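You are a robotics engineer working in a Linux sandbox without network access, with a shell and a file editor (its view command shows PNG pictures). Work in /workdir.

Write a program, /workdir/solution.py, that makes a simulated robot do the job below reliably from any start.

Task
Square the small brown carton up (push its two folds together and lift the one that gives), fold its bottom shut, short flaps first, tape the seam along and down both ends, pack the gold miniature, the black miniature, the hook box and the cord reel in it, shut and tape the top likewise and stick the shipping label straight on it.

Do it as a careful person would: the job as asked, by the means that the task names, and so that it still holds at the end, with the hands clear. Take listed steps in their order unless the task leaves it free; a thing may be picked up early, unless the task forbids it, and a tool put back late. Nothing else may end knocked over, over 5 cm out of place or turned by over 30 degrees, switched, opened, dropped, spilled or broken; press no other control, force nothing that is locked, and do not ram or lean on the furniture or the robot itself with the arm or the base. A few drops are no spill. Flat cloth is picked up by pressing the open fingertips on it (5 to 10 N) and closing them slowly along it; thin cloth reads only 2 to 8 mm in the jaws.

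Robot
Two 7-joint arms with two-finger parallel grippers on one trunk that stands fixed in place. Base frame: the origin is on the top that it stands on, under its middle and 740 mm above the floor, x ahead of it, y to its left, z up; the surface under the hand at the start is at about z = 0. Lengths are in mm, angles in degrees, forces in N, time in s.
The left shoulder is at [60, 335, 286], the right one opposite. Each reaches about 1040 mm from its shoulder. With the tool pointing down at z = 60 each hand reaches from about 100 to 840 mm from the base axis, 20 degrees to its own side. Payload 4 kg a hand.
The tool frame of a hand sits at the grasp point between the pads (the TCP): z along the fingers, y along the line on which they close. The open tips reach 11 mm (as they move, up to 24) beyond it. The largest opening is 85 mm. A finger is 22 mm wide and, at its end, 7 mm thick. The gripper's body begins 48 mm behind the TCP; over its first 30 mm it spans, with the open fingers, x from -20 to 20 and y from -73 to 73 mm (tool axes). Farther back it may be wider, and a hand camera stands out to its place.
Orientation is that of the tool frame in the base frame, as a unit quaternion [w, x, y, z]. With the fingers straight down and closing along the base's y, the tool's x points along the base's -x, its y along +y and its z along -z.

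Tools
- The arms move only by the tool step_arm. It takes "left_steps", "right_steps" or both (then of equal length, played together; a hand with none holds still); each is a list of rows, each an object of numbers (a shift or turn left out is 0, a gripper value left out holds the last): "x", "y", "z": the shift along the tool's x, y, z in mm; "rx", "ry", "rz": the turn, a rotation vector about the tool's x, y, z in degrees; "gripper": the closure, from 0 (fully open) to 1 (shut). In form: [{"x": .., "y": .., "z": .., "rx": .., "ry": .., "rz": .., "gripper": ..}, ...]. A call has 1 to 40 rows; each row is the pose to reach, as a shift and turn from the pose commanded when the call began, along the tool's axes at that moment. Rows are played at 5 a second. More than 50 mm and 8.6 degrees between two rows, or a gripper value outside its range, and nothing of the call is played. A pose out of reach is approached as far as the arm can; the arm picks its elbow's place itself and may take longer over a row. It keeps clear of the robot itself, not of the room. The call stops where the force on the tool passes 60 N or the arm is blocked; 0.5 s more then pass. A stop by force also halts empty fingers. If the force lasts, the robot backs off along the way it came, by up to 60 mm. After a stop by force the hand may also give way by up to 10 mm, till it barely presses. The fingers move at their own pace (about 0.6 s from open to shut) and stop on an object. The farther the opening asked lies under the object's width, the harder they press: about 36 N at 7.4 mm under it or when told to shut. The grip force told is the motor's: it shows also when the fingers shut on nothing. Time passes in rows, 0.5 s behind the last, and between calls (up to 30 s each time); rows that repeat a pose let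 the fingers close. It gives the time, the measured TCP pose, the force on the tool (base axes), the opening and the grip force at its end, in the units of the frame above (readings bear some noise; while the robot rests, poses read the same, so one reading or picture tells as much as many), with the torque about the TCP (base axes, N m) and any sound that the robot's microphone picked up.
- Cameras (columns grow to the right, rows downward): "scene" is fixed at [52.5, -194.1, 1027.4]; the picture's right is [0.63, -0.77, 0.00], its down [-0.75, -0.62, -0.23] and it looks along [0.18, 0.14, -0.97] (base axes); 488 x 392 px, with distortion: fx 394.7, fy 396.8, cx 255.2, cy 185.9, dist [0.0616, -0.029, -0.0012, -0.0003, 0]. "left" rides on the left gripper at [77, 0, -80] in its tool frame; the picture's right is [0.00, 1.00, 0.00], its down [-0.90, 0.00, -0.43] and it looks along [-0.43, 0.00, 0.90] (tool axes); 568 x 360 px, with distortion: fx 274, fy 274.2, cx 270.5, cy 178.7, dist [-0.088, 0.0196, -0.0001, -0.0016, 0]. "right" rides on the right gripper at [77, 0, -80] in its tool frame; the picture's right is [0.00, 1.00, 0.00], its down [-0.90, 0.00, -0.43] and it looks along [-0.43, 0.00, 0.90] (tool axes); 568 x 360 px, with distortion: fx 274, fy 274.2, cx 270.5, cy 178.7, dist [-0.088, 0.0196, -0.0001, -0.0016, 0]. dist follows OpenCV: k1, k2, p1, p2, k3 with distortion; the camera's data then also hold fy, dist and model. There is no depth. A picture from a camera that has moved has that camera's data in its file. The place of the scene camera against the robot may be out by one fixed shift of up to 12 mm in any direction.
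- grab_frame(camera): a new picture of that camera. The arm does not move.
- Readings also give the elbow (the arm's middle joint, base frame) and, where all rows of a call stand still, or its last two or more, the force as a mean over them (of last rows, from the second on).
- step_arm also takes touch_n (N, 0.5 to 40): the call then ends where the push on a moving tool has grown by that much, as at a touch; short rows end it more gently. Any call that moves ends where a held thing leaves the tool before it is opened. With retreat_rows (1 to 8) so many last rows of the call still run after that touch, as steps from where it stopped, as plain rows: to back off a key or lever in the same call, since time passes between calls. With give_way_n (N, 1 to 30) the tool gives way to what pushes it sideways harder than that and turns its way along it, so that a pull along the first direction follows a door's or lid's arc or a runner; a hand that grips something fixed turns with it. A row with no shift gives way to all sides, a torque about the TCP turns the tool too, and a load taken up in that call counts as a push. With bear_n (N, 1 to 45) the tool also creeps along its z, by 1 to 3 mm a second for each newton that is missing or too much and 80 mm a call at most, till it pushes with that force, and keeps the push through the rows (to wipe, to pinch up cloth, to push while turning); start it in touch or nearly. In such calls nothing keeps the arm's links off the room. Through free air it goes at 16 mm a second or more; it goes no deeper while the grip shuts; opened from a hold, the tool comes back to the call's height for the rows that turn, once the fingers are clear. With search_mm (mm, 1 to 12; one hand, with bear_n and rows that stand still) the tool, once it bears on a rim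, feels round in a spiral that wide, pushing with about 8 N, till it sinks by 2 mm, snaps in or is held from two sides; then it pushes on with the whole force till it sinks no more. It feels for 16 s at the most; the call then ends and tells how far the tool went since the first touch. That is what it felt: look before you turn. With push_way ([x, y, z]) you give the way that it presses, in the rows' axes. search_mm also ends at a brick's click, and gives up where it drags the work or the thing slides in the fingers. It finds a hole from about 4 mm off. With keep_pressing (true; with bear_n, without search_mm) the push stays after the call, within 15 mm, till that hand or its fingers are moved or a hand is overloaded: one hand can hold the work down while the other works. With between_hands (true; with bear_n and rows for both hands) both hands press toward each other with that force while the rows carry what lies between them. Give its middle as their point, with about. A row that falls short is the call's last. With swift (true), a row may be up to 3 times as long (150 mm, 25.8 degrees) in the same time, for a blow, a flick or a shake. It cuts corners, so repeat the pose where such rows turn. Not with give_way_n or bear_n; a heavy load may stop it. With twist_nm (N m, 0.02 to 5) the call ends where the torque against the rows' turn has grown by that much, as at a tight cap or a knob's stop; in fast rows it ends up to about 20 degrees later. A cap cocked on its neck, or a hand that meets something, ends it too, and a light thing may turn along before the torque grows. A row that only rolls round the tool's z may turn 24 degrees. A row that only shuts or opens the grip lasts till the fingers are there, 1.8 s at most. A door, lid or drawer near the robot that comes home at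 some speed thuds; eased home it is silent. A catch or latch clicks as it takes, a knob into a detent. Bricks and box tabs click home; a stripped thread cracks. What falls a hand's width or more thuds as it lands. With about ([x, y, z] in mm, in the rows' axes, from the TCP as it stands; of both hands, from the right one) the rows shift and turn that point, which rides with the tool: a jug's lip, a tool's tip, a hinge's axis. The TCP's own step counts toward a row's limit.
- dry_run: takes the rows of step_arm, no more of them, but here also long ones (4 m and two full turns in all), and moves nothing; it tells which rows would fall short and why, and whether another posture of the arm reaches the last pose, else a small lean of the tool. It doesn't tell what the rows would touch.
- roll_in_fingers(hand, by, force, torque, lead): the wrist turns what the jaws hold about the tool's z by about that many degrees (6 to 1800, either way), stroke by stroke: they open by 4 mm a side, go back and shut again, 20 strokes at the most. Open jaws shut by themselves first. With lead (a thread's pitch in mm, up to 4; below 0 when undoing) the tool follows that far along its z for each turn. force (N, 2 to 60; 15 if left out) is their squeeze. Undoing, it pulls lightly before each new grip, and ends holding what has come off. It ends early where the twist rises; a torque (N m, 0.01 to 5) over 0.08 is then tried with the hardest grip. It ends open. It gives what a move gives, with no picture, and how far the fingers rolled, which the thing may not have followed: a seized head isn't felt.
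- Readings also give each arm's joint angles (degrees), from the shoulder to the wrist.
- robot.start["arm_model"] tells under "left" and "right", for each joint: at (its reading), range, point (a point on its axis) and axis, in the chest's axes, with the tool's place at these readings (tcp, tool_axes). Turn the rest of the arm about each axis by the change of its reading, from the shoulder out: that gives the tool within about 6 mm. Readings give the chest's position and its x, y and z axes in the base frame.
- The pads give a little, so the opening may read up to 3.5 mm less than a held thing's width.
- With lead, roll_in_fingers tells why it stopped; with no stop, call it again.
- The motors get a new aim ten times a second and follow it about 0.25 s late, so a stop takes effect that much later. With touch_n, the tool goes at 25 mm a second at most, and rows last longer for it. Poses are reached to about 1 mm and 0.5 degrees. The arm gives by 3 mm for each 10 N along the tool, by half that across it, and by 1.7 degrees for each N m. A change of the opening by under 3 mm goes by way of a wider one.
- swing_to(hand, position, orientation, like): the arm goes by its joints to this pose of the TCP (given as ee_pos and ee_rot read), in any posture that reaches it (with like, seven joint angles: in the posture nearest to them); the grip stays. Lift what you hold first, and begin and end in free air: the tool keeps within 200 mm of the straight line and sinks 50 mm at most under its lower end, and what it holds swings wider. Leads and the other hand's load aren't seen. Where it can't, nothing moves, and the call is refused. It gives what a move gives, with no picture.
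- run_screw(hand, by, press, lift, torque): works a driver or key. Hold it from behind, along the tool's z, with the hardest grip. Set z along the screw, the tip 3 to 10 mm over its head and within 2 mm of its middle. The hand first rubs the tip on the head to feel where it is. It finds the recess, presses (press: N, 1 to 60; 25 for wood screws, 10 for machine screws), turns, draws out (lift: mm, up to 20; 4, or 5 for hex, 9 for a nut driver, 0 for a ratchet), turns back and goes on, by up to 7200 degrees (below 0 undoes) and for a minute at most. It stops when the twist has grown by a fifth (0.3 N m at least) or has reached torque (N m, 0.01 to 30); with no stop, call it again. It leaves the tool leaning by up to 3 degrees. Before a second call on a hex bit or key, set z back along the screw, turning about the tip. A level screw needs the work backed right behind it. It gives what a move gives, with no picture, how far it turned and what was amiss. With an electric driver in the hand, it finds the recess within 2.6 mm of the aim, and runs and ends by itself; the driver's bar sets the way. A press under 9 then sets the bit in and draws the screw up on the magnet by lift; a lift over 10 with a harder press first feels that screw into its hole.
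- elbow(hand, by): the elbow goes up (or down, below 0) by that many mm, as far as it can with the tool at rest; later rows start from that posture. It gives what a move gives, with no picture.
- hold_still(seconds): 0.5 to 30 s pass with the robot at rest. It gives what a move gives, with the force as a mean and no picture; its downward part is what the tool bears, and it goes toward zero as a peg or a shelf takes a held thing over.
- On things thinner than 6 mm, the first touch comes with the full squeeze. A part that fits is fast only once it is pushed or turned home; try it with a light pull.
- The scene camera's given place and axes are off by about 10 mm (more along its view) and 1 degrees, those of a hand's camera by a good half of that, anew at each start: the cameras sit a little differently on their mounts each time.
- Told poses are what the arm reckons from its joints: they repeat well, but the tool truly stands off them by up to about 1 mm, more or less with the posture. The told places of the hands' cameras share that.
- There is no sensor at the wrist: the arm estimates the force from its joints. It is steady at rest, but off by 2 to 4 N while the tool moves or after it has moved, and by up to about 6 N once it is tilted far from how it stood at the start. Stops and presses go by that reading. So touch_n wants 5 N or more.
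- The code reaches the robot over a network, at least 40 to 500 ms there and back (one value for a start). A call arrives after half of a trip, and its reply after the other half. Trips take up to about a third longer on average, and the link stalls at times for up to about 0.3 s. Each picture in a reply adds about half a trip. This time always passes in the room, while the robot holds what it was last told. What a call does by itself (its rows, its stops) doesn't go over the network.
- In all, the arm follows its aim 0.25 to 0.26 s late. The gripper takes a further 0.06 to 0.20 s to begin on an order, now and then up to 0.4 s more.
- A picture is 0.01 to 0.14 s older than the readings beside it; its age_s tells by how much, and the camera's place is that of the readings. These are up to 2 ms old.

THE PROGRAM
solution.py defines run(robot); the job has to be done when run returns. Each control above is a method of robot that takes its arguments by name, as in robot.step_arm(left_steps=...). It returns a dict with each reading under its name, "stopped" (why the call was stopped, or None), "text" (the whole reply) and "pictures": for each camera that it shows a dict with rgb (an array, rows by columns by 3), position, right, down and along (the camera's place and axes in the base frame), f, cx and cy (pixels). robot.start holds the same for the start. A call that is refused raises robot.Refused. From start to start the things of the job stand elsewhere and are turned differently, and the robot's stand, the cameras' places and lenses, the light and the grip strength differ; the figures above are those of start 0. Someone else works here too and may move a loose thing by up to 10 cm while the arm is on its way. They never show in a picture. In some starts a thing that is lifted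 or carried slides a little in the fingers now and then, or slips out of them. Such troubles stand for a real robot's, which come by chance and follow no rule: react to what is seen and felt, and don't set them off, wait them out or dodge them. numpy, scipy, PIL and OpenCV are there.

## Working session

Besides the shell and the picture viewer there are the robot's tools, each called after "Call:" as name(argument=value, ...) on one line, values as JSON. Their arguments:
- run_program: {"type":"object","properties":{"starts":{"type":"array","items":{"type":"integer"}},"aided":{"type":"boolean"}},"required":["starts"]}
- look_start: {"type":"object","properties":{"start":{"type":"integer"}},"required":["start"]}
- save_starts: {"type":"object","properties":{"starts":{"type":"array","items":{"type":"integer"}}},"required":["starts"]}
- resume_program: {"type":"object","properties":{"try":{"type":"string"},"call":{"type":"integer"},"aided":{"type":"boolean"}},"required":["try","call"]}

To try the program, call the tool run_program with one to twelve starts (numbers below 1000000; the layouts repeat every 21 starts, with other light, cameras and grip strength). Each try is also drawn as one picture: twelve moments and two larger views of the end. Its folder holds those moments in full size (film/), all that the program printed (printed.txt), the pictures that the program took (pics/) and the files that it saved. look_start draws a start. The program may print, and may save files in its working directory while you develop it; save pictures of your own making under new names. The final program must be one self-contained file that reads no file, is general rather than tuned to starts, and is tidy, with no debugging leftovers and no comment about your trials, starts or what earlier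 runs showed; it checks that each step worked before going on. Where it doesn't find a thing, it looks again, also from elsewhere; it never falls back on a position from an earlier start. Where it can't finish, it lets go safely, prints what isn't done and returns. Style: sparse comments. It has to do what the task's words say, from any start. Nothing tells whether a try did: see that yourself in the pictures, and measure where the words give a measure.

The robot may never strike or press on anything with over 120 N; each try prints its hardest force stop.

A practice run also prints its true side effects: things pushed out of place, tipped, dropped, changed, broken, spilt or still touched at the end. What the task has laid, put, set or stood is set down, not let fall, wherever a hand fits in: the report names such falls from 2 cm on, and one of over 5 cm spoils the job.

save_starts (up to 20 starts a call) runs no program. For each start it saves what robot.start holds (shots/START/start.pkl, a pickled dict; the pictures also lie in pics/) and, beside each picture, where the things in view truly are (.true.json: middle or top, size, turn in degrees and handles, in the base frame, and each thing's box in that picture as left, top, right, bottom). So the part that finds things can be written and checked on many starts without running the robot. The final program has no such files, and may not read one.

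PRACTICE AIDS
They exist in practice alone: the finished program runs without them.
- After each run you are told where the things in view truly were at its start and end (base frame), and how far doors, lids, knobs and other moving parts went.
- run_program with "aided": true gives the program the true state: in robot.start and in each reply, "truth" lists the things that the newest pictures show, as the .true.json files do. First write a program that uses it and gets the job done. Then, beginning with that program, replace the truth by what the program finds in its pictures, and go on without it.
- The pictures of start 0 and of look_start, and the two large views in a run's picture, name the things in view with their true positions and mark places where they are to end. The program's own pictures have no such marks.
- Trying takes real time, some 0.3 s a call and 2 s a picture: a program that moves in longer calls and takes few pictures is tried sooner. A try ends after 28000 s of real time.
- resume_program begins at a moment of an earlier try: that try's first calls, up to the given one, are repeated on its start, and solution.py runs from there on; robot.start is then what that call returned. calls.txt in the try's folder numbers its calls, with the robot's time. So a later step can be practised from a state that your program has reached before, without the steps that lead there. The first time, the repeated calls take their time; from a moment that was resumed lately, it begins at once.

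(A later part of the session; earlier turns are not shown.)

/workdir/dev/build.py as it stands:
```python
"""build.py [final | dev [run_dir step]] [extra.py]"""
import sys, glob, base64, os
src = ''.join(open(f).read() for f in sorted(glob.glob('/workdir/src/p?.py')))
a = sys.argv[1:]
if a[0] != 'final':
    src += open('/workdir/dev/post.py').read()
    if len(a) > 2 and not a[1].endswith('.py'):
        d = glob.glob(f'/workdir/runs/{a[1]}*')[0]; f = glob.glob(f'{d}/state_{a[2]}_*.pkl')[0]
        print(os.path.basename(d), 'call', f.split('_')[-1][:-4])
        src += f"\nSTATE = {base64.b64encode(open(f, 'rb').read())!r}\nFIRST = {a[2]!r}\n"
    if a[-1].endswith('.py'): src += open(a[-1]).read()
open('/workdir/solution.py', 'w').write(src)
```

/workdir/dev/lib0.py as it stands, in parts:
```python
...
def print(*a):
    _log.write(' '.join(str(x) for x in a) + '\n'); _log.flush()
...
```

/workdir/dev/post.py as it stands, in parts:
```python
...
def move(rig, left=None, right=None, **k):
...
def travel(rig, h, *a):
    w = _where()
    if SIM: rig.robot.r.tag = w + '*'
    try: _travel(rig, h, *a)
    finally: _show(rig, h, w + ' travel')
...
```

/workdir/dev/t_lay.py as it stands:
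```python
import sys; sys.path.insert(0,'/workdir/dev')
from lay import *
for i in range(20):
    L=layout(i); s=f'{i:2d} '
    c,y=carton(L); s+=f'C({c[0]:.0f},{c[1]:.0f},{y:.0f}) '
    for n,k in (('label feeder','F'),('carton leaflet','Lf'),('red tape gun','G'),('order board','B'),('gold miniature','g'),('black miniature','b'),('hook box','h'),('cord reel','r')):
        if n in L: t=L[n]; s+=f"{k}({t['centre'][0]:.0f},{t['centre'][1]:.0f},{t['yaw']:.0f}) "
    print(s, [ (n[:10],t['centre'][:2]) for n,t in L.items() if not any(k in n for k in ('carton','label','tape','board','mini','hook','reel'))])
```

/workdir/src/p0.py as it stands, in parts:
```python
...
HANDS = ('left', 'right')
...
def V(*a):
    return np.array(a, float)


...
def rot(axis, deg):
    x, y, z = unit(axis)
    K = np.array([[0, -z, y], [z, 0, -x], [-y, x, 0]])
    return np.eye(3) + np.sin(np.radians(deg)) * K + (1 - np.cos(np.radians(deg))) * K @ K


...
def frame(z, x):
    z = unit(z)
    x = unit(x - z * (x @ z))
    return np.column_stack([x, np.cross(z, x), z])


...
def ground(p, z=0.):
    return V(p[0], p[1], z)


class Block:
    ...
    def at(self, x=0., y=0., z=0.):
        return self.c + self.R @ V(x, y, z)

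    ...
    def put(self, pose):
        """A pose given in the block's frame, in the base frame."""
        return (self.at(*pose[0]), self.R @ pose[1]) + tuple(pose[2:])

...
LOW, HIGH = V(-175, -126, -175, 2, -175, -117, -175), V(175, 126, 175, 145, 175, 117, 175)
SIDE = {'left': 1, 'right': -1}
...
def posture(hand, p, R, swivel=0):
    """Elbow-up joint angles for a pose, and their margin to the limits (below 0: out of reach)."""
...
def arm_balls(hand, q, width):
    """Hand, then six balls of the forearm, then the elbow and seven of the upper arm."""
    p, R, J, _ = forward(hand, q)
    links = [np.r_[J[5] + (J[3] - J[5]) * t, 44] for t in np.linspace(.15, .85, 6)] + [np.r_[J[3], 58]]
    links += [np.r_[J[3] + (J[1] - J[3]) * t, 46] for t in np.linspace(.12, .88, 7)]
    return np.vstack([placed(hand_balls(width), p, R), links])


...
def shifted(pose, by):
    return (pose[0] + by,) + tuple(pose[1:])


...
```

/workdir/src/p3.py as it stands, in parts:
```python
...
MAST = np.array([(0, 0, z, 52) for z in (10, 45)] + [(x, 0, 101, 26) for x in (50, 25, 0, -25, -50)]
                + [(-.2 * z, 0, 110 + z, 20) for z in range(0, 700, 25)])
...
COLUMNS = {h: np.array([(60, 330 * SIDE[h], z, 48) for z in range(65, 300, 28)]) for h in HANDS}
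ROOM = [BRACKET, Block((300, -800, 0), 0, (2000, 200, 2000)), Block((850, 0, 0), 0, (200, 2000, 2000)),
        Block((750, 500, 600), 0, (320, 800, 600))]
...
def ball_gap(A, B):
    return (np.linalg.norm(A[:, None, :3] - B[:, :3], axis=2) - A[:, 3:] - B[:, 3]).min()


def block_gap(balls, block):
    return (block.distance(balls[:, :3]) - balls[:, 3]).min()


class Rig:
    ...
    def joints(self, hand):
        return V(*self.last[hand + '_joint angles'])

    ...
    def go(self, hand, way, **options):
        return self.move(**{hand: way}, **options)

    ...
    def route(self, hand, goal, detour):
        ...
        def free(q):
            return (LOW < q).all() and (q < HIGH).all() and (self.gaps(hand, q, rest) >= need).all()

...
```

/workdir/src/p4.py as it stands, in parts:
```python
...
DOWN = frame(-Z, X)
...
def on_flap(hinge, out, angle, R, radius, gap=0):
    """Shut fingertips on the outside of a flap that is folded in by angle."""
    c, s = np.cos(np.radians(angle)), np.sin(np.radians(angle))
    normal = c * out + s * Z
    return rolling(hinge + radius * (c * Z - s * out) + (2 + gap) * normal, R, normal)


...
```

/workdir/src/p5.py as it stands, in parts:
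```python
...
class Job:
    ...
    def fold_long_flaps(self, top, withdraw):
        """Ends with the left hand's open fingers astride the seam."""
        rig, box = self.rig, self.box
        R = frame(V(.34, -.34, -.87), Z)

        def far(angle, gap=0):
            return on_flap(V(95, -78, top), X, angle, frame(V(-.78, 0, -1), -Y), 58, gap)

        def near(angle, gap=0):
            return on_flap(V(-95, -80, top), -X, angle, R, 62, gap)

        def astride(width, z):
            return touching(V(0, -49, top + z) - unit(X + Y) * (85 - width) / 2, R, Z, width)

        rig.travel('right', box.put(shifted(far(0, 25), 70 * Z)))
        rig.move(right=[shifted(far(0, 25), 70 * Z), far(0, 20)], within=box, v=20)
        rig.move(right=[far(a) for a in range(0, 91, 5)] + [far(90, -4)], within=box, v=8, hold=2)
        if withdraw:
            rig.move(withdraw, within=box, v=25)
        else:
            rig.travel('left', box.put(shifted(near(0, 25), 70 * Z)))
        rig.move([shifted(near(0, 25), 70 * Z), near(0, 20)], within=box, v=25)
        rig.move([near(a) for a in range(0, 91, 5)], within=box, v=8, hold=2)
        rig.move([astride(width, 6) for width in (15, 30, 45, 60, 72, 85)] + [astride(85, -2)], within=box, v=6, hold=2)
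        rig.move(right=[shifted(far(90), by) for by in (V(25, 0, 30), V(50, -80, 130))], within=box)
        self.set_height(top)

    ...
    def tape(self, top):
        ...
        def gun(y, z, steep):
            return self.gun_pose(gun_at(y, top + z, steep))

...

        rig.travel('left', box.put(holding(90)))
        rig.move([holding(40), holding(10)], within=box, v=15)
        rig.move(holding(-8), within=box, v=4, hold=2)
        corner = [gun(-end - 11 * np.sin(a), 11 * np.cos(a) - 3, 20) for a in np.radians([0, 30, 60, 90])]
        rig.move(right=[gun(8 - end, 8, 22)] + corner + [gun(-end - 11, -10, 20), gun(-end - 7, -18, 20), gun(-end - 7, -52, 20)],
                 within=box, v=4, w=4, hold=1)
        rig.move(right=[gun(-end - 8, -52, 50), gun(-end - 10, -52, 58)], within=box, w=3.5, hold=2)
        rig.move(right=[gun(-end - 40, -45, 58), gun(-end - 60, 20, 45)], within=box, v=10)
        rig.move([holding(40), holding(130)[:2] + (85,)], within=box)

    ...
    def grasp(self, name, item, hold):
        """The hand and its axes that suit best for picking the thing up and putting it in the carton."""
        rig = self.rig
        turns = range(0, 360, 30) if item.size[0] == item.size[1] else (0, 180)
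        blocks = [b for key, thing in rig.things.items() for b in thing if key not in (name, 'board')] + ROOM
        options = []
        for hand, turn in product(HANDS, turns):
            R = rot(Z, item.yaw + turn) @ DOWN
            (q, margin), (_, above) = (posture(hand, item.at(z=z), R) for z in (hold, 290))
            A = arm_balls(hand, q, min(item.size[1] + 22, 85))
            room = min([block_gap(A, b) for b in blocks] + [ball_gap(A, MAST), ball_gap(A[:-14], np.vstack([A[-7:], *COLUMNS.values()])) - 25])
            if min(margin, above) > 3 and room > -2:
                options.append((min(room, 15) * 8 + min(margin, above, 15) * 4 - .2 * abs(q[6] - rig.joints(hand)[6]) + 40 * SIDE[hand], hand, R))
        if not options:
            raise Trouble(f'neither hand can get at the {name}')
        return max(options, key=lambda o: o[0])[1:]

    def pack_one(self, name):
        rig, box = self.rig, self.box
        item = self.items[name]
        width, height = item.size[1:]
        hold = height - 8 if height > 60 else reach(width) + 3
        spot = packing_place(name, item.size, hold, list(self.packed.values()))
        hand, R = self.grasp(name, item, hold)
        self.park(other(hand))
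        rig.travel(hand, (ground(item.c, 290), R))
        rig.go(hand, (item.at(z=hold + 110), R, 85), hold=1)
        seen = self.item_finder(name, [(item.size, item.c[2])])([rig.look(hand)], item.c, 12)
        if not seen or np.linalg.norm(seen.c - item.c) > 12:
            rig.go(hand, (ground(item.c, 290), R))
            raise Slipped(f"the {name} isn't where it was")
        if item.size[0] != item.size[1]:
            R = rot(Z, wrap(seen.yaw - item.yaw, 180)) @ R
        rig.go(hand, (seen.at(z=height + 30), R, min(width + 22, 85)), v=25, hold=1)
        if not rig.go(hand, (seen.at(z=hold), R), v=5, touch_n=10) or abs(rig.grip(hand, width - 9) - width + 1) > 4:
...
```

```bash
cd /workdir; cat dev/j1.py; ls runs | tail -20
```

```text
SIM = globals().get('SIM', False)
def tag(b, t):
    print('==', t)
    if SIM: b.r.tag = t
def tube(b, c, u, w, half=(95, 110, 145)):
    if SIM: b.r.carton = None if c is None else (c, np.column_stack([u, np.cross(w, u), w]), V(*half))
def drag(b):
    tag(b, 'drag')
    c, u, n = flat(b.r.start)
    def hands(c, u, n, gl, gr):
        RL = frame(-0.4 * n - Z, -u + 0.8 * n); RR = frame(-0.68 * n - Z, -u)
        return touching(c + u * (205 + gl) + 40 * n + 4 * Z, RL, u), (tip(c - u * (205 + 11 + gr) + 45 * n + 6 * Z, RR), RR, 1)
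    up = lambda t, d: (t[0] + d * Z,) + t[1:]
    L, R = hands(c, u, n, 12, 10)
    b.swing('left', *up(L, 130)[:2]); b.swing('right', *up(R, 130)[:2])
    b.move(left=(None, None, 1), right=(None, None, 1), hold=2)
    b.move(left=L, right=R, v=25)
    L, R = hands(c, u, n, -3.5, -3.5)
    b.move(left=L, right=R, v=5, hold=2)
    u1 = rot(Z, -27) @ Y; n1 = np.cross(u1, Z); c1 = V(102, -345, 0) + 205 * u1
    W = []
    for s in np.linspace(0, 1, 16)[1:]:
        uu = rot(Z, -27 * s) @ Y
        W.append(hands(c + (c1 - c) * s, uu, np.cross(uu, Z), -3.5, -3.5))
    b.move(left=[w[0] for w in W], right=[w[1] for w in W], hold=2)
    L, R = hands(c1, u1, n1, 15, 0)
    b.move(left=[L, up(L, 80)], right=R)
    if SIM: return c1, u1, n1
    r = b.snap('scene'); rep(b, r); return flat(r)
def square(b, c, u, n):
    tag(b, 'square')
    A = c + 205 * u + 20 * n
    RL = frame(-0.3 * u - Z, n)
    off = RL @ V(0, np.sign(RL[:, 1] @ u) * 22.5, 21)
    b.move(left=[(A + 15 * u + 80 * Z - off, RL, 0.47), (A + 15 * u + 12 * Z - off, RL)])
    b.move(left=(A + 15 * u - (-3 if SIM else 10) * Z - off, RL), touch_n=6, v=2)
    p = A - off; p[2] = b.pose('left')[0][2] + 1
    b.move(left=(p + 15 * u, RL))
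    b.move(left=(p - (0 if SIM else 15) * u, RL), touch_n=8, v=2)
    pl, RL = b.cmd['left']; pr, RR = b.cmd['right']
    C0 = pr + 24 * RR[:, 2] + 11 * u
    R1 = frame(-(0.56 * n - 0.40 * u + 0.72 * Z), -u)
    def pos(th):
        t = np.radians(th)
        F = np.interp(th, [0, 4, 10, 18, 33, 50, 70, 80], [22, 22, 15, 10, 7, 4, 2, 0]) / 1.2
        k = np.interp(th, [45, 80], [0, 1]); R = slerp(RR, R1, k)
        t1 = min(t, np.radians(80))
        P = C0 + u * (F / 2 + 220 * (1 - np.cos(t1))) + Z * 8 * k
        dz = np.interp(th, [20, 70], [0, 3])
        return (pl - F / 2 * u + (220 * np.sin(t) - dz) * Z + 220 * (np.cos(t) - np.cos(t1)) * u, RL), (P - R @ V(-11, 0, 24), R)
    b.move(left=pos(0)[0], right=pos(0)[1], hold=2, v=3)
    w = [pos(t) for t in np.arange(2, 81, 2)]
    b.move(left=[x[0] for x in w], right=[x[1] for x in w], hold=2); rep(b)
    c = c + (205 - 220 * np.cos(np.radians(80)) - 95) * u
    p = b.cmd['right'][0]
    b.move(right=[(p - 25 * u + 30 * Z, R1), (p - 50 * u + 250 * Z, R1)])
    tag(b, 'overbend')
    b.move(left=[pos(t)[0] for t in np.arange(84, 127, 3)], hold=2); rep(b)
    b.move(left=[pos(t)[0] for t in np.arange(123, 89, -3)], hold=2); rep(b)
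    if not SIM: rep(b, b.snap('scene'))
    return c
def upend(b, c, u, n):
    tag(b, 'grasp')
    pl, RL = b.cmd['left']; R1 = b.cmd['right'][1]
    s = np.sign(RL[:, 1] @ u); off = V(0, s * 22.5, 21.5); t0 = pl + RL @ off
    c = c + ((t0 - c) @ u - 97) * u; H = 160; hw = 97
    tube(b, c + 113 * Z, u, n)
    b.move(right=[touching(c - (hw + 25) * u + H * Z, R1, -u)])
    b.move(right=[touching(c - (hw + 1) * u + H * Z, R1, -u)], v=8)
    RH = frame(-u, n); RH2 = frame(-u + 0.1 * Z, n); W = []
    for k in np.linspace(0, 1, 11)[1:]:
        R = slerp(RL, RH2, k); W.append((t0 - R @ off - Z * 8 * k, R))
    W.append((c + (hw + 25) * u + H * Z, RH2)); W.append(touching(c + hw * u + H * Z, RH, u, 85))
    b.move(left=W, v=15, hold=2); rep(b)
    def hands(c, a, g, lift=0):
        Q = rot(u, a); P = c + Q @ ((H - 113) * Z)
        return touching(P + g * u, Q @ RH, u, 85), touching(P - g * u, R1, -u)
    L, R = hands(c + 113 * Z, 0, hw - 3)
    b.move(left=L, right=R, v=4, hold=2); rep(b)
    if not SIM: rep(b, b.snap('scene'))
    tag(b, 'turn'); tube(b, None, u, n)
    sg = np.sign((rot(u, 90) @ -n)[2]); W = []
    for a in [0] + list(np.arange(5, 91, 5)):
        t = np.radians(a); W.append(hands(c + (113 * np.cos(t) + 146 * np.sin(t) + 14) * Z, sg * a, hw - 3))
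    b.move(left=[w[0] for w in W], right=[w[1] for w in W], hold=2); rep(b)
    if not SIM: rep(b, b.snap('scene'))
    tube(b, c + 146 * Z, u, Z)
    L, R = hands(c + 145 * Z, sg * 90, hw - 3)
    b.move(left=L, right=R, v=4, hold=2); rep(b)
    return c


def yaw(b, c, u, n):
    tag(b, 'yaw'); c1 = V(240, -100, 0); turn = -np.degrees(np.arctan2(u[1], u[0]))
    L, R = b.cmd['left'], b.cmd['right']
    b.move(left=[(L[0] + 20 * u, L[1])], right=[(R[0] - 20 * u, R[1])], v=5); rep(b)
    def hands(c, Q, z, g): return (c + 95 * Q @ u + z * Z, Q @ frame(-Z, n), g), (c - 95 * Q @ u + z * Z, Q @ frame(-Z, -n), g)
    A = hands(c, np.eye(3), 345, 0.2)
    b.move(left=[(L[0] + 50 * u + 220 * Z, frame(-u - Z, u), 0.2)], right=[(R[0] - 40 * u + 190 * Z, R[1], 0.2)])
    b.swing('left', *A[0][:2]); b.swing('right', *A[1][:2])
    if not SIM: rep(b, b.snap('scene'))
    b.move(*hands(c, np.eye(3), 280, 0.2), v=25)
    b.move(*hands(c, np.eye(3), 280, 1), hold=3); rep(b)
    W = []; tube(b, None, u, n)
    for k in np.linspace(0, 1, 15)[1:]:
        W.append(hands(c + (c1 - c) * k, rot(Z, turn * k), 280 + 6 * min(1, 7 * k, 7 - 7 * k), 1))
    b.move(left=[w[0] for w in W], right=[w[1] for w in W], hold=2); rep(b)
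    tube(b, c1 + 146 * Z, X, Z)
    b.move(*hands(c1, rot(Z, turn), 280, 0.5), hold=2); rep(b)
    b.move(*hands(c1, rot(Z, turn), 345, 0.5), v=25)
    return c1
up = lambda t, d: (t[0] + d * Z,) + t[1:]
def onflap(hinge, o, a, R, r=62, gap=0, w=0):
    t = np.radians(a); out = o * np.cos(t) + Z * np.sin(t)
    return rolling(hinge + r * (Z * np.cos(t) - o * np.sin(t)) + (2 + gap) * out, R, out, w)
def lean(o, deg, x=None): return frame(-Z - np.tan(np.radians(deg)) * o, o if x is None else x)
def fold(b, c, H):
    tag(b, 'shorts')
    S = lambda s, a, **k: onflap(c + s * 110 * Y + 25 * X + (H - 3) * Z, s * Y, a, frame(-Z - 0.62 * s * Y - 0.2 * X, s * Y), r=58, **k)
    b.swing('left', *up(S(1, 0, gap=25), 80)[:2]); b.swing('right', *up(S(-1, 0, gap=25), 80)[:2])
    b.move(left=S(1, 0, gap=15), right=S(-1, 0, gap=15), v=20)
    A = np.arange(0, 96, 5)
    b.move(left=[S(1, a) for a in A], right=[S(-1, a) for a in A], v=8, hold=2); rep(b)
    b.move(left=[S(1, a) for a in np.arange(90, 30, -10)] + [up(S(1, 40), 80)]); rep(b)
    RS = lean(-X, 10, X); P = c - 25 * X + H * Z
    T = lambda y, z: touching(P + y * Y + z * Z, RS, Z, 85)
    b.swing('left', *T(30, 130)[:2])
    b.move(left=T(30, 60), hold=1); rep(b)
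    b.move(left=[T(67.5 - 58 * np.sin(a), 58 * np.cos(a) - 2) for a in np.radians(np.arange(35, 101, 5))], v=10, hold=2); rep(b)
    p, R = b.cmd['right']
    b.move(right=[(p + V(0, -40, 50), R), (p + V(30, -70, 150), R)]); rep(b)
    tag(b, 'longs'); yh = -80
    RL = frame(-V(-0.34, 0.34, 0.87), Z); RR = lean(X, 38, -Y)
    F = lambda a, **k: onflap(c + 95 * X - 78 * Y + H * Z, X, a, RR, r=58, **k)
    N = lambda a, **k: onflap(c - 95 * X + yh * Y + H * Z, -X, a, RL, **k)
    b.swing('right', *up(F(0, gap=25), 70)[:2])
    b.move(right=F(0, gap=15), v=20)
    for a0, a1 in ((0, 20), (20, 45), (45, 90)):
        b.move(right=[F(a) for a in np.arange(a0, a1 + 1, 5)], v=8, hold=2)
        if not SIM: rep(b, b.snap('scene'))
    b.move(right=F(90, gap=-4), hold=1); rep(b)
    b.move(left=[T(10, 20), T(20, 130)], v=25); rep(b)
    b.move(left=[up(N(0, gap=25), 70), N(0, gap=15)], v=25)
    for a0, a1 in ((0, 20), (20, 45), (45, 90)):
        b.move(left=[N(a) for a in np.arange(a0, a1 + 1, 5)], v=8, hold=2); rep(b)
    d = unit(V(1, 1, 0)); P = c + (yh + 31) * Y + (H + 2) * Z
    W = [touching(P - d * (85 - w) / 2 + 4 * Z, RL, Z, w) for w in (15, 30, 45, 60, 72, 85)]
    b.move(left=W + [touching(P - 4 * Z, RL, Z, 85)], v=6, hold=2); rep(b)
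    p = b.cmd['right'][0]; b.move(right=[(p + V(25, 0, 30), RR), (p + V(50, -80, 130), RR)]); rep(b)
    if not SIM: rep(b, b.snap('scene')); b.snap('left')
def fetch(b, c=V(130, -481, 29), yaw=5):
    tag(b, 'fetch')
    p, R = ghand(c, rot(Z, yaw))
    b.swing('right', V(250, -450, 330), frame(-Z, X))
    b.swing('right', p + 160 * Z, R, q3=-35)
    b.move(right=[(p + 100 * Z, R, 0.35), (p, R)], v=25, hold=1)
    b.move(right=(None, None, 1), hold=4)
    b.move(right=(p + 160 * Z, R), v=25)
    b.swing('right', V(250, -450, 330), frame(-Z, X))
def setq(b, l, r):
    if SIM: b.r.q['left'] = V(*l); b.r.q['right'] = V(*r); b.last = b.r.reply(); b.r.cmd = {h: b.pose(h) for h in HANDS}; b.sync('left'); b.sync('right')
def stow(b, c=V(130, -481, 29), yaw=5):
    tag(b, 'stow')
    p, R = ghand(c, rot(Z, yaw))
    b.swing('right', V(250, -450, 330), frame(-Z, X))
    b.swing('right', p + 160 * Z, R, q3=-35)
    b.move(right=[(p + 20 * Z, R)], v=25)
    b.move(right=[(p, R)], v=6, hold=2)
    b.move(right=(None, None, 0.35), hold=3)
    b.move(right=(p + 160 * Z, R), v=25)
    b.swing('right', V(250, -450, 330), frame(-Z, X))
def flip(b, c, c1, yaw0=0, sg=1, q3=0, p0=25):
    tag(b, 'flip'); hl = 114; HT = 199
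    tube(b, c + 100 * Z, X, Z, (98, 114, 100))
    RP = frame(-Z - 0.45 * Y - 0.35 * X, Y)
    def hands(c, zc, a, pitch, g, yw=0):
        Q0 = rot(Z, yw); Q = Q0 @ rot(Y, a); t = Q0 @ Y; P = lambda zg: c + zc * Z + Q @ ((zg - HT / 2) * Z)
        R = Q0 @ rot(X, -pitch) @ rot(Y, a) @ frame(Y, -Z)
        return touching(P(112) + g * t, Q0 @ RP, t), rolling(P(119) - g * t, R, -t, 85)
    L, R = hands(c, HT / 2, 0, p0, hl + 25, yaw0)
    b.swing('left', *up(L, 110)[:2]); b.swing('right', *up(R, 110)[:2], q3=q3)
    b.move(left=up(L, 110), right=up(R, 110), hold=2)
    b.move(left=L, right=R, v=25)
    b.move(*hands(c, HT / 2, 0, p0, hl + 2, yaw0), v=8, hold=1); rep(b)
    g = hl - 4
    b.move(*hands(c, HT / 2, 0, p0, g, yaw0), v=3, hold=2); rep(b)
    tube(b, None, X, Z); zc = 170
    W = [hands(c, HT / 2 + (zc - HT / 2) * k, 0, p0 * (1 - k), g, yaw0) for k in np.linspace(0, 1, 9)[1:]]
    b.move([w[0] for w in W], [w[1] for w in W], hold=1); rep(b)
    W = [hands(c + (c1 - c) * k, zc, sg * 180 * k, 0, g, yaw0 * (1 - k)) for k in np.linspace(0, 1, 31)[1:]]
    b.move([w[0] for w in W], [w[1] for w in W], hold=1); rep(b)
    if not SIM: rep(b, b.snap('scene'))
    W = [hands(c1, zc + (HT / 2 + 8 - zc) * k, sg * 180, 22 * k, g) for k in np.linspace(0, 1, 9)[1:]]
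    b.move([w[0] for w in W], [w[1] for w in W], hold=1); rep(b)
    tube(b, c1 + 100 * Z, X, Z, (98, 114, 100))
    b.move(*hands(c1, HT / 2 - 1, sg * 180, 22, g), v=3, hold=2); rep(b)
    L, R = hands(c1, HT / 2, sg * 180, 22, hl + 15)
    b.move(L, R, v=4); rep(b)
    b.move(up(L, 170), (R[0] + V(20, -40, 70), R[1]), v=25)
    b.swing('right', V(300, -400, 330), frame(-Z, X))
    if not SIM: rep(b, b.snap('scene'))
PARK = {'left': (V(300, 470, 300), frame(-Z, X)), 'right': (V(300, -400, 330), frame(-Z, X))}
def pack(b, c, T, first=0):
    tube(b, None, X, Z)
    plan = (('gold miniature', 24, 80, V(19.5, -45, 8), Y), ('black miniature', 24, 80, V(-19.5, -45, 8), Y), ('hook box', 45, 26, V(0, 55, 8), -Y), ('cord reel', 52, 37, V(0, 55, 34), -Y))
    todo = list(plan[first:])
    while todo:
        name, w, ht, at, cam = todo[0]
        tag(b, name); t = T[name]; d = rot(Z, t['yaw']) @ X
        zg = ht - 8 if ht == 80 else reach(w) + 3
        p = V(*t['centre'][:2], t.get('z0', 11) + zg); g = lambda w: 1 - w / 85
        h, o = HANDS if np.linalg.norm(p[:2] - (60, 335)) > 255 else HANDS[::-1]
        if np.linalg.norm(b.pose(o)[0] - PARK[o][0]) > 20: b.swing(o, *PARK[o])
        R = frame(-Z, t.get('cam', d * np.sign(d @ (p - V(60, 335, 0))))); mv = lambda x, **k: b.move(**{h: x}, **k)
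        b.swing(h, V(*p[:2], 320), R)
        mv([(p + 100 * Z, R, g(w + 22)), (p + 30 * Z, R), (p, R)], v=25, hold=1)
        mv((None, None, g(w - 8)), hold=3); print(b.last[h + '_grip_force'])
        if SIM: b.r.obs.pop(name)
        top = V(0, 0, 225 + zg)
        mv([(p + 15 * Z, R), (p * V(1, 1, 0) + top, R)], v=35)
        R = frame(-Z, cam); q = c + at + zg * Z; e = c + at * V(1, 1, 0) + top
        b.swing(h, e, R)
        if b.last['stopped'] or b.last[h + '_grip_width'] < w - 6 and not SIM:
            print('SLIP'); b.swing(h, *PARK[h]); T.update({t['name']: t for t in b.snap('scene')['truth']}); print(T[name]); continue
        todo.pop(0)
        mv((q + 12 * Z, R), v=25)
        mv((q - 0.5 * Z, R), v=4, hold=2)
        mv((None, None, g(w + 7)), hold=2)
        mv([(q + 40 * Z, R), (c + at * V(0.5, 1, 0) + 250 * Z, R)], v=25)
        if not SIM: r = b.snap(h); rep(b, r); print([(t['name'], t['centre'], t['yaw'], t.get('tilt')) for t in r['truth'] if t['name'] == name])

def topfold(b, c, H=101):
    fold(b, c, H)
def tape(b, c, t, H):
    tag(b, 'tape'); L = 114
    g = lambda a, z, be: ghand(*gunpose(c + t * a + (H + z) * Z, t, be))
    R = frame(-Z, X)
    b.move(right=[(V(335, -300, 400), R), (V(335, 20, 400), R)])
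    b.swing('right', *g(-L - 50, 30, 82), q3=-40)
    p, R = b.cmd['left']; b.move(left=(p - 4 * Z, R), right=g(-L - 25, -52, 82), v=20)
    def give():
        (p, R), (p1, R1) = b.cmd['right'], b.pose('right'); r = GR.T @ (V(141.5, -50.5, 0) - GP)
        print('   give', (p + R @ r - p1 - R1 @ r), 'tq', np.array(b.last['right_torque']) * 10)
    give()
    for a in (18, 12, 7, 3, 0):
        b.move(right=g(-L - a, -52, 82), v=3, hold=2); give()
    b.move(right=[g(-L, -12, 82), g(-L - 2, -5, 82)], v=6); give()
    b.move(right=[g(-L + 1 - 9 * np.cos(a), -2 + 9 * np.sin(a), 82) for a in np.radians([22, 45, 67, 90])] + [g(-100, 7, 80), g(-85, 7, 78)], v=4, hold=1); rep(b)
    RP = frame(-Z - 0.3 * Y, Y); P = c + V(-55, 60, H)
    b.move(left=[(p + V(-20, 0, 40), R), (p + V(-100, -10, 70), R)]); rep(b)
    b.move(left=[(p + V(-110, 100, 90), R), (p + V(-80, 280, 110), R)]); rep(b)
    b.move(right=[g(-40, 7, 70), g(40, 7, 55), g(95, 7, 40)], v=8, hold=1); rep(b)
    b.swing('left', *touching(P + 90 * Z, RP, Z)[:2])
    b.move(left=[touching(P + 40 * Z, RP, Z), touching(P + 10 * Z, RP, Z)], v=15)
    b.move(left=touching(P - 8 * Z, RP, Z), v=4, hold=2)
    b.move(right=[g(L - 8, 8, 22)] + [g(L + 11 * np.sin(a), -3 + 11 * np.cos(a), 20) for a in np.radians([0, 30, 60, 90])], v=4, w=4, hold=1)
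    b.move(right=[g(L + 11, -10, 20), g(L + 9, -14, 20), g(L + 7, -18, 20)], v=4, hold=1)
    b.move(right=g(L + 7, -52, 20), v=5, hold=1); rep(b)
    b.move(right=g(L + 8, -52, 50), w=4, hold=1)
    b.move(right=g(L + 10, -52, 58), w=3, hold=1)
    b.move(right=[g(L + 40, -52, 58), g(L + 70, 0, 45)], v=10)
    p, R = b.cmd['left']; b.move(left=[(p + 40 * Z, R, 0), (p + V(30, 100, 120), R)])

def pinch(P, yaw, p, h=-38):
    Q = rot(Z, yaw) @ rot(Y, p) @ rot(Z, h); R = frame(Q[:, 0], -Q[:, 1])
    return np.asarray(P, float) - 24 * R[:, 2], R
def lab(r): print('   L', [(t['centre'], t['yaw'], t.get('tilt'), t.get('size')) for t in r['truth'] if t['name'] == 'shipping label'])
030_start8
031_start8
032_start8
033_start8
034_start8
035_start8
036_start8
037_start8
038_start8
039_start8
040_start8
041_start8
042_start8
043_start8
044_start0
044_start10
044_start14
044_start3
044_start5
044_start7
```

```bash
cd /workdir; python3 - <<'E'
s=open('src/p5.py').read()
s=s.replace("""        def far(angle, gap=0):
            return on_flap(V(95, -78, top), X, angle, frame(V(-.78, 0, -1), -Y), 58, gap)
""","""        def far(angle, gap=0, lean=.78):
            return on_flap(V(95, -78, top), X, angle, frame(V(-lean, 0, -1), -Y), 58, gap)
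""")
s=s.replace("""        rig.travel('right', box.put(shifted(far(0, 25), 70 * Z)))
        rig.move(right=[shifted(far(0, 25), 70 * Z), far(0, 20)], within=box, v=20)
""","""        rig.travel('right', box.put(shifted(far(0, 25, .5), 70 * Z)))
        rig.move(right=[shifted(far(0, 25, .5), 70 * Z), far(0, 20)], within=box, v=20)
""")
open('src/p5.py','w').write(s)
E
python3 dev/build.py dev && python3 dev/sim2.py 8 8; tail -5 /tmp/log.txt
```

```text
TROUBLE shut and tape the bottom the right arm found no way
8 356s cpu 7  (array([203.3, -117. , 0.]), -29.9, np.float64(12.0)) drag1034:r.knuckle/tape gun=8 fold_long_flaps1169:arms camera/knuckle=4
TROUBLE shut and tape the bottom the right arm found no way
8 356s cpu 6  (array([203.3, -117. , 0.]), -29.9, np.float64(12.0)) drag1034:r.knuckle/tape gun=8 fold_long_flaps1169:arms camera/knuckle=4
110 352s tape:1248 r [243 -298 329] d [-0. 0. -0.] F [0 0 0] w 22.0
111 355s tape:1249 r [243 -387 380] d [-0. 0. -0.] F [0 0 0] w 22.0
112 356s tape:1250 l [188 -44 355] d [-0. 0. -0.] F [0 0 0] w 85.0
112 356s park:923 travel r [243 -387 380] d [-0. 0. -0.] F [0 0 0] w 22.0 q [-53 29 -38 91 -6 122 28]
TROUBLE the right arm found no way
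```

```bash
cd /workdir; python3 dev/sim2.py 8 | tail -52 | cut -c1-200
```

```text
 201.3 view_box:1009* swing r[0,22,0,83,-11,102,-92]
 208.5 fold_short_flaps:1135* swing l[22,-2,0,108,-34,74,-106]
 210.7 fold_short_flaps:1135* swing r[-19,-3,0,109,-26,95,-72]
 212.0 fold_short_flaps:1136  l[22,-2,0,108,-34,74,-106] r[-19,-3,0,109,-26,95,-72]
 213.7 fold_short_flaps:1137  l[23,3,-1,119,-39,61,-96] r[-19,2,-1,121,-27,80,-65]
 219.2 fold_short_flaps:1138  l[31,15,-7,118,-44,44,-100] r[-9,6,-10,129,-36,60,-72]
 221.7 fold_short_flaps:1139  l[30,2,-4,104,-34,68,-116]
 224.2 fold_short_flaps:1140* swing l[59,6,0,90,-14,74,-89]
 226.4 fold_short_flaps:1140* swing l[74,14,0,84,10,79,-76]
 228.1 fold_short_flaps:1141  l[74,17,0,94,10,67,-78]
 232.2 fold_short_flaps:1142  l[75,24,0,99,12,56,-81] arms knuckle/knuckle=17
 233.9 fold_short_flaps:1143  r[-16,0,-3,104,-28,94,-78]
 236.6 fold_long_flaps:1160* swing r[18,24,0,73,-8,108,-109]
 238.3 fold_long_flaps:1161  r[16,34,0,76,-10,106,-106]
 243.8 fold_long_flaps:1162  r[19,29,-1,98,-11,89,-106]
 245.9 fold_long_flaps:1164  l[74,16,0,82,10,79,-76]
 248.6 fold_long_flaps:1167  l[91,17,-10,98,33,53,-72]
 253.9 fold_long_flaps:1168  l[81,20,-5,106,35,37,-66]
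 258.0 fold_long_flaps:1169  l[74,20,-4,110,35,30,-60] arms finger/finger=17 arms camera/knuckle=4
 259.9 fold_long_flaps:1170  r[9,25,2,78,-6,115,-98] r.q6=19 arms camera/knuckle=7
 261.5 view_box:1009* swing r[0,22,0,83,-11,102,-92] r.q6=19
 268.0 park:923* swing r[-17,-8,0,110,0,78,17]
 271.5 approach:947* swing r[-66,2,-12,117,-7,73,61]
 274.9 approach:947* swing r[-115,12,-23,125,-14,68,104]
 278.4 approach:947* swing r[-164,22,-35,133,-22,62,148]
 280.1 fetch_gun:1186  r[-158,43,-30,138,-18,38,152]
 283.0 fetch_gun:1187  r[-156,54,-26,138,-16,28,154]
 284.3 fetch_gun:1187  r[-156,54,-26,138,-16,28,154]
 286.4 fetch_gun:1192  r[-164,22,-35,133,-21,62,148]
 289.8 park:923* swing r[-115,12,-24,125,-14,68,104]
 293.3 park:923* swing r[-66,2,-12,117,-7,73,60]
 296.8 park:923* swing r[-17,-8,0,110,0,78,17]
 299.6 tape:1219* swing r[-12,-3,-14,93,7,98,-21]
 301.8 tape:1219* swing r[11,10,-32,74,-14,91,-37]
 304.2 tape:1219* swing r[25,38,-40,55,-20,110,-63]
 305.9 tape:1223  l[75,20,-4,110,35,30,-61] r[20,38,-40,71,-18,98,-53]
 308.4 tape:1226  r[17,36,-40,74,-18,98,-51]
 310.9 tape:1233  r[18,35,-40,68,-19,105,-55]
 315.6 tape:1235  r[8,29,-42,75,-21,105,-47] arms wrist/finger=18
 318.7 tape:1236  l[86,-22,-6,128,23,56,-58]
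 327.4 tape:1237  r[-49,30,-40,99,-13,113,26]
 328.3 tape:1237  r[-49,30,-40,99,-13,113,26]
 334.0 tape:1242* swing l[66,2,0,106,-8,57,-152]
 335.9 tape:1243  l[65,7,0,117,-10,42,-149]
 338.0 tape:1244  l[65,8,0,119,-11,38,-148]
 346.7 tape:1246  r[-57,53,-38,98,-3,108,43] r.q6=20
 348.0 tape:1246  r[-57,53,-38,98,-3,107,43]
 351.5 tape:1248  r[-39,25,-39,101,-10,106,12]
 354.6 tape:1249  r[-53,29,-38,91,-6,122,28] r.q6=12
 356.3 tape:1250  l[66,0,0,100,-8,65,-153]
TROUBLE shut and tape the bottom the right arm found no way
8 356s cpu 6  (array([203.3, -117. , 0.]), -29.9, np.float64(12.0)) drag1034:r.knuckle/tape gun=8 fold_long_flaps1169:arms camera/knuckle=4
```

```bash
cd /workdir; python3 - <<'E'
s=open('src/p5.py').read()
s=s.replace("gun(-end - 60, 20, 45)]","gun(-end - 60, 20, 65)]")
open('src/p5.py','w').write(s)
s=open('src/p3.py').read()
s=s.replace("""            return (LOW < q).all() and (q < HIGH).all() and (self.gaps""","""            return (np.minimum(LOW, start) <= q).all() and (q <= np.maximum(HIGH, start)).all() and (self.gaps""")
open('src/p3.py','w').write(s)
E
python3 dev/build.py dev && python3 dev/sim2.py 8 8; tail -5 /tmp/log.txt
```

```text
TROUBLE pack it neither hand can get at the gold miniature
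8 446s cpu 7  (array([203.3, -117. , 0.]), -29.9, np.float64(12.0)) drag1034:r.knuckle/tape gun=8 fold_long_flaps1169:arms camera/knuckle=4
TROUBLE pack it neither hand can get at the gold miniature
8 446s cpu 7  (array([203.3, -117. , 0.]), -29.9, np.float64(12.0)) drag1034:r.knuckle/tape gun=8 fold_long_flaps1169:arms camera/knuckle=4
138 441s view_box:1009 travel l [336 106 315] d [0. 0. -0.] F [0 0 0] w 2 q [5 -2 0 121 -46 61 17]
140 446s view_box:1009 travel r [378 -269 324] d [0. -0. 0.] F [0 0 0] w 85.0 q [0 22 0 83 -11 102 -92]
note carton [243. -100. 0.] 0.0 [197. 228. 199.]
== 5 pack it
TROUBLE neither hand can get at the gold miniature
```

```bash
cd /workdir; python3 dev/t_lay.py | cut -c1-250; cat > /tmp/dbg.py <<'E'
_g = Job.grasp
def grasp(self, name, item, hold):
    rig = self.rig
    blocks = [(key, b) for key, thing in rig.things.items() for b in thing if key not in (name, 'board')] + [('room', b) for b in ROOM]
    for hand, turn in product(HANDS, (0, 180)):
        R = rot(Z, item.yaw + turn) @ DOWN
        (q, margin), (_, above) = (posture(hand, item.at(z=z), R) for z in (hold, 290))
        A = arm_balls(hand, q, min(item.size[1] + 22, 85))
        print(name, item.c, hand, turn, q, round(margin), round(above), min((round(block_gap(A, b)), k) for k, b in blocks), round(ball_gap(A, MAST)), round(ball_gap(A[:-14], np.vstack([A[-7:], *COLUMNS.values()])) - 25))
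    return _g(self, name, item, hold)
Job.grasp = grasp
E
python3 dev/build.py dev /tmp/dbg.py && python3 dev/sim2.py 8 8 | head -5
```

```text
 0 C(119,-198,-98) F(338,-310,-86) Lf(583,-138,-88) B(154,194,89) g(44,195,89) b(109,194,89) h(257,192,89) r(178,193,89)  [('blue team ', [654.0, 220.0])]
 1 C(149,-158,-99) F(349,-320,-99) Lf(578,-120,-85) B(391,228,-71) g(495,265,-71) b(433,243,-71) h(294,194,-71) r(368,220,-71)  []
 2 C(136,-187,-100) F(349,-307,-92) Lf(559,-202,-97) B(299,165,-95) g(409,155,-95) b(344,161,-95) h(197,175,-95) r(275,168,-95)  [('blue team ', [654.0, 221.0])]
 3 C(116,-171,-121) F(349,-328,-88) Lf(575,-177,-82) B(232,212,-180) g(233,102,-180) b(232,167,-180) h(231,315,-180) r(232,236,-180)  [('blue team ', [654.0, 221.0])]
 4 C(152,-194,-93) F(365,-308,-91) Lf(583,-163,-87) B(304,183,-14) g(329,290,-14) b(314,227,-14) h(279,83,-14) r(298,160,-14)  [('blue team ', [654.0, 221.0])]
 5 C(115,-166,-90) F(365,-346,-90) Lf(540,-166,-90) B(251,212,-150) g(305,116,-150) b(273,173,-150) h(200,302,-150) r(239,233,-150)  [('blue team ', [654.0, 221.0])]
 6 C(129,-231,-101) F(342,-360,-102) Lf(538,-243,-94) B(246,205,-93) g(355,199,-93) b(290,203,-93) h(143,211,-93) r(222,207,-93)  [('blue team ', [654.0, 170.0])]
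 7 C(152,-210,-101) F(364,-344,-92) Lf(564,-176,-87) B(266,164,-75) g(373,191,-75) b(310,175,-75) h(167,138,-75) r(243,158,-75)  [('blue team ', [654.0, 221.0])]
 8 C(115,-166,-90) F(365,-346,-90) Lf(540,-166,-90) B(253,216,89) g(143,219,89) b(208,217,89) h(356,213,89) r(277,215,89)  [('blue team ', [654.0, 221.0])]
 9 C(115,-166,-90) F(365,-346,-90) Lf(540,-166,-90) B(371,190,-63) g(469,240,-63) b(411,210,-63) h(279,143,-63) r(350,179,-63)  []
10 C(116,-224,-94) F(347,-363,-83) Lf(568,-243,-90) G(200,-533,1) g(278,171,-77) b(215,157,-77) h(71,124,-77) r(148,142,-77)  [('blue team ', [654.0, 170.0])]
11 C(146,-126,-96) F(355,-323,-84) Lf(536,-96,-90) B(320,195,172) g(305,86,172) b(314,151,172) h(334,297,172) r(323,219,172)  [('blue team ', [654.0, 221.0])]
12 C(115,-166,-90) F(365,-346,-90) Lf(540,-166,-90) B(335,215,51) g(250,284,51) b(300,243,51) h(415,150,51) r(354,200,51)  [('blue team ', [654.0, 220.0])]
13 C(115,-166,-90) F(365,-346,-90) Lf(540,-166,-90) B(301,172,94) g(191,164,94) b(256,169,94) h(404,179,94) r(325,174,94)  [('blue team ', [654.0, 220.0])]
14 C(135,-141,-104) F(346,-267,-93) Lf(570,-52,-90) B(219,187,-95) g(329,177,-95) b(264,183,-95) h(117,196,-95) r(195,189,-95)  [('blue team ', [654.0, 270.0])]
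15 C(121,-190,-107) F(355,-326,-88) Lf(563,-140,-99) B(253,208,152) g(202,111,152) b(232,168,152) h(301,300,152) r(264,229,152)  [('blue team ', [654.0, 221.0])]
16 C(115,-166,-90) F(365,-346,-90) Lf(540,-166,-90) B(370,206,-15) g(398,312,-15) b(381,250,-15) h(343,107,-15) r(364,183,-15)  []
17 C(119,-190,-104) F(350,-315,-84) Lf(558,-111,-93) B(267,223,-83) g(376,236,-83) b(312,228,-83) h(165,211,-83) r(243,220,-83)  [('blue team ', [654.0, 221.0])]
18 C(115,-166,-90) F(365,-346,-90) Lf(540,-166,-90) B(260,161,93) g(150,155,93) b(215,159,93) h(363,166,93) r(284,162,93)  [('blue team ', [654.0, 221.0])]
19 C(121,-214,-98) F(365,-346,-90) Lf(579,-137,-83) B(264,162,-110) g(368,125,-110) b(306,147,-110) h(167,196,-110) r(241,170,-110)  []
gold miniature [143. 219.  11.] left 0 [  52.7   10.1    0.   158.     0.    11.9 -141.7] -13 20 (12, 'black miniature') 183 -4
gold miniature [143. 219.  11.] left 180 [ 52.7  10.1   0.  158.   -0.   11.9  38.3] -13 20 (12, 'black miniature') 136 0
gold miniature [143. 219.  11.] right 0 [81.3 45.9  0.  80.5  0.  53.7  7.7] 63 31 (12, 'black miniature') 126 -4
gold miniature [143. 219.  11.] right 180 [  81.3   45.9    0.    80.5   -0.    53.7 -172.3] 3 3 (12, 'black miniature') 126 22
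TROUBLE pack it neither hand can get at the gold miniature
```

```bash
cd /workdir; python3 - <<'E'
s=open('src/p5.py').read()
s=s.replace('''        for hand, turn in product(HANDS, turns):
            R = rot(Z, item.yaw + turn) @ DOWN
            (q, margin), (_, above) = (posture(hand, item.at(z=z), R) for z in (hold, 290))''','''        for hand, turn, swivel in product(HANDS, turns, (0, -20, 20)):
            R = rot(Z, item.yaw + turn) @ DOWN
            (q, margin), (_, above) = (posture(hand, item.at(z=z), R, swivel) for z in (hold, 290))''')
s=s.replace('''                options.append((min(room, 15) * 8 + min(margin, above, 15) * 4 - .2 * abs(q[6] - rig.joints(hand)[6]) + 40 * SIDE[hand], hand, R))''','''                effort = .2 * abs(q[6] - rig.joints(hand)[6]) + abs(swivel) - 20 * SIDE[hand]
                options.append((8 * min(room, 15) + 5 * min(margin, above, 15) - effort, hand, R, swivel))''')
s=s.replace('''"""The hand and its axes that suit best''','''"""The hand, its axes and the elbow's swivel that suit best''')
s=s.replace("hand, R = self.grasp(name, item, hold)","hand, R, swivel = self.grasp(name, item, hold)")
s=s.replace("rig.travel(hand, (ground(item.c, 290), R))\n        rig.go(hand, (item.at(z=hold + 110)","rig.travel(hand, (ground(item.c, 290), R), swivel)\n        rig.go(hand, (item.at(z=hold + 110)")
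open('src/p5.py','w').write(s)
E
python3 dev/build.py dev && python3 dev/sim2.py 8 8 | head -2; tail -5 /tmp/log.txt
```

```text
8 908s cpu 12  (array([203.3, -117. , 0.]), -29.9, np.float64(12.0)) drag1034:r.knuckle/tape gun=8 fold_long_flaps1169:arms camera/knuckle=4 tape1246:r.elbow/rwall=-10 stick_label1424:r.q4=5
8 908s cpu 11  (array([203.3, -117. , 0.]), -29.9, np.float64(12.0)) drag1034:r.knuckle/tape gun=8 fold_long_flaps1169:arms camera/knuckle=4 tape1246:r.elbow/rwall=-10 stick_label1424:r.q4=5
292 897s stick_label:1424 r [231 -143 127] d [-0. -0. 0.] F [0 0 0] w 2
293 900s stick_label:1425 r [231 -44 146] d [-0. -0. 0.] F [0 0 0] w 2
294 901s stick_label:1426 r [195 -98 281] d [-0. -0. 0.] F [0 0 0] w 2
296 908s view_box:1009 travel r [378 -269 324] d [0. -0. 0.] F [0 0 0] w 2 q [0 22 0 83 -11 102 -92]
== finished
```

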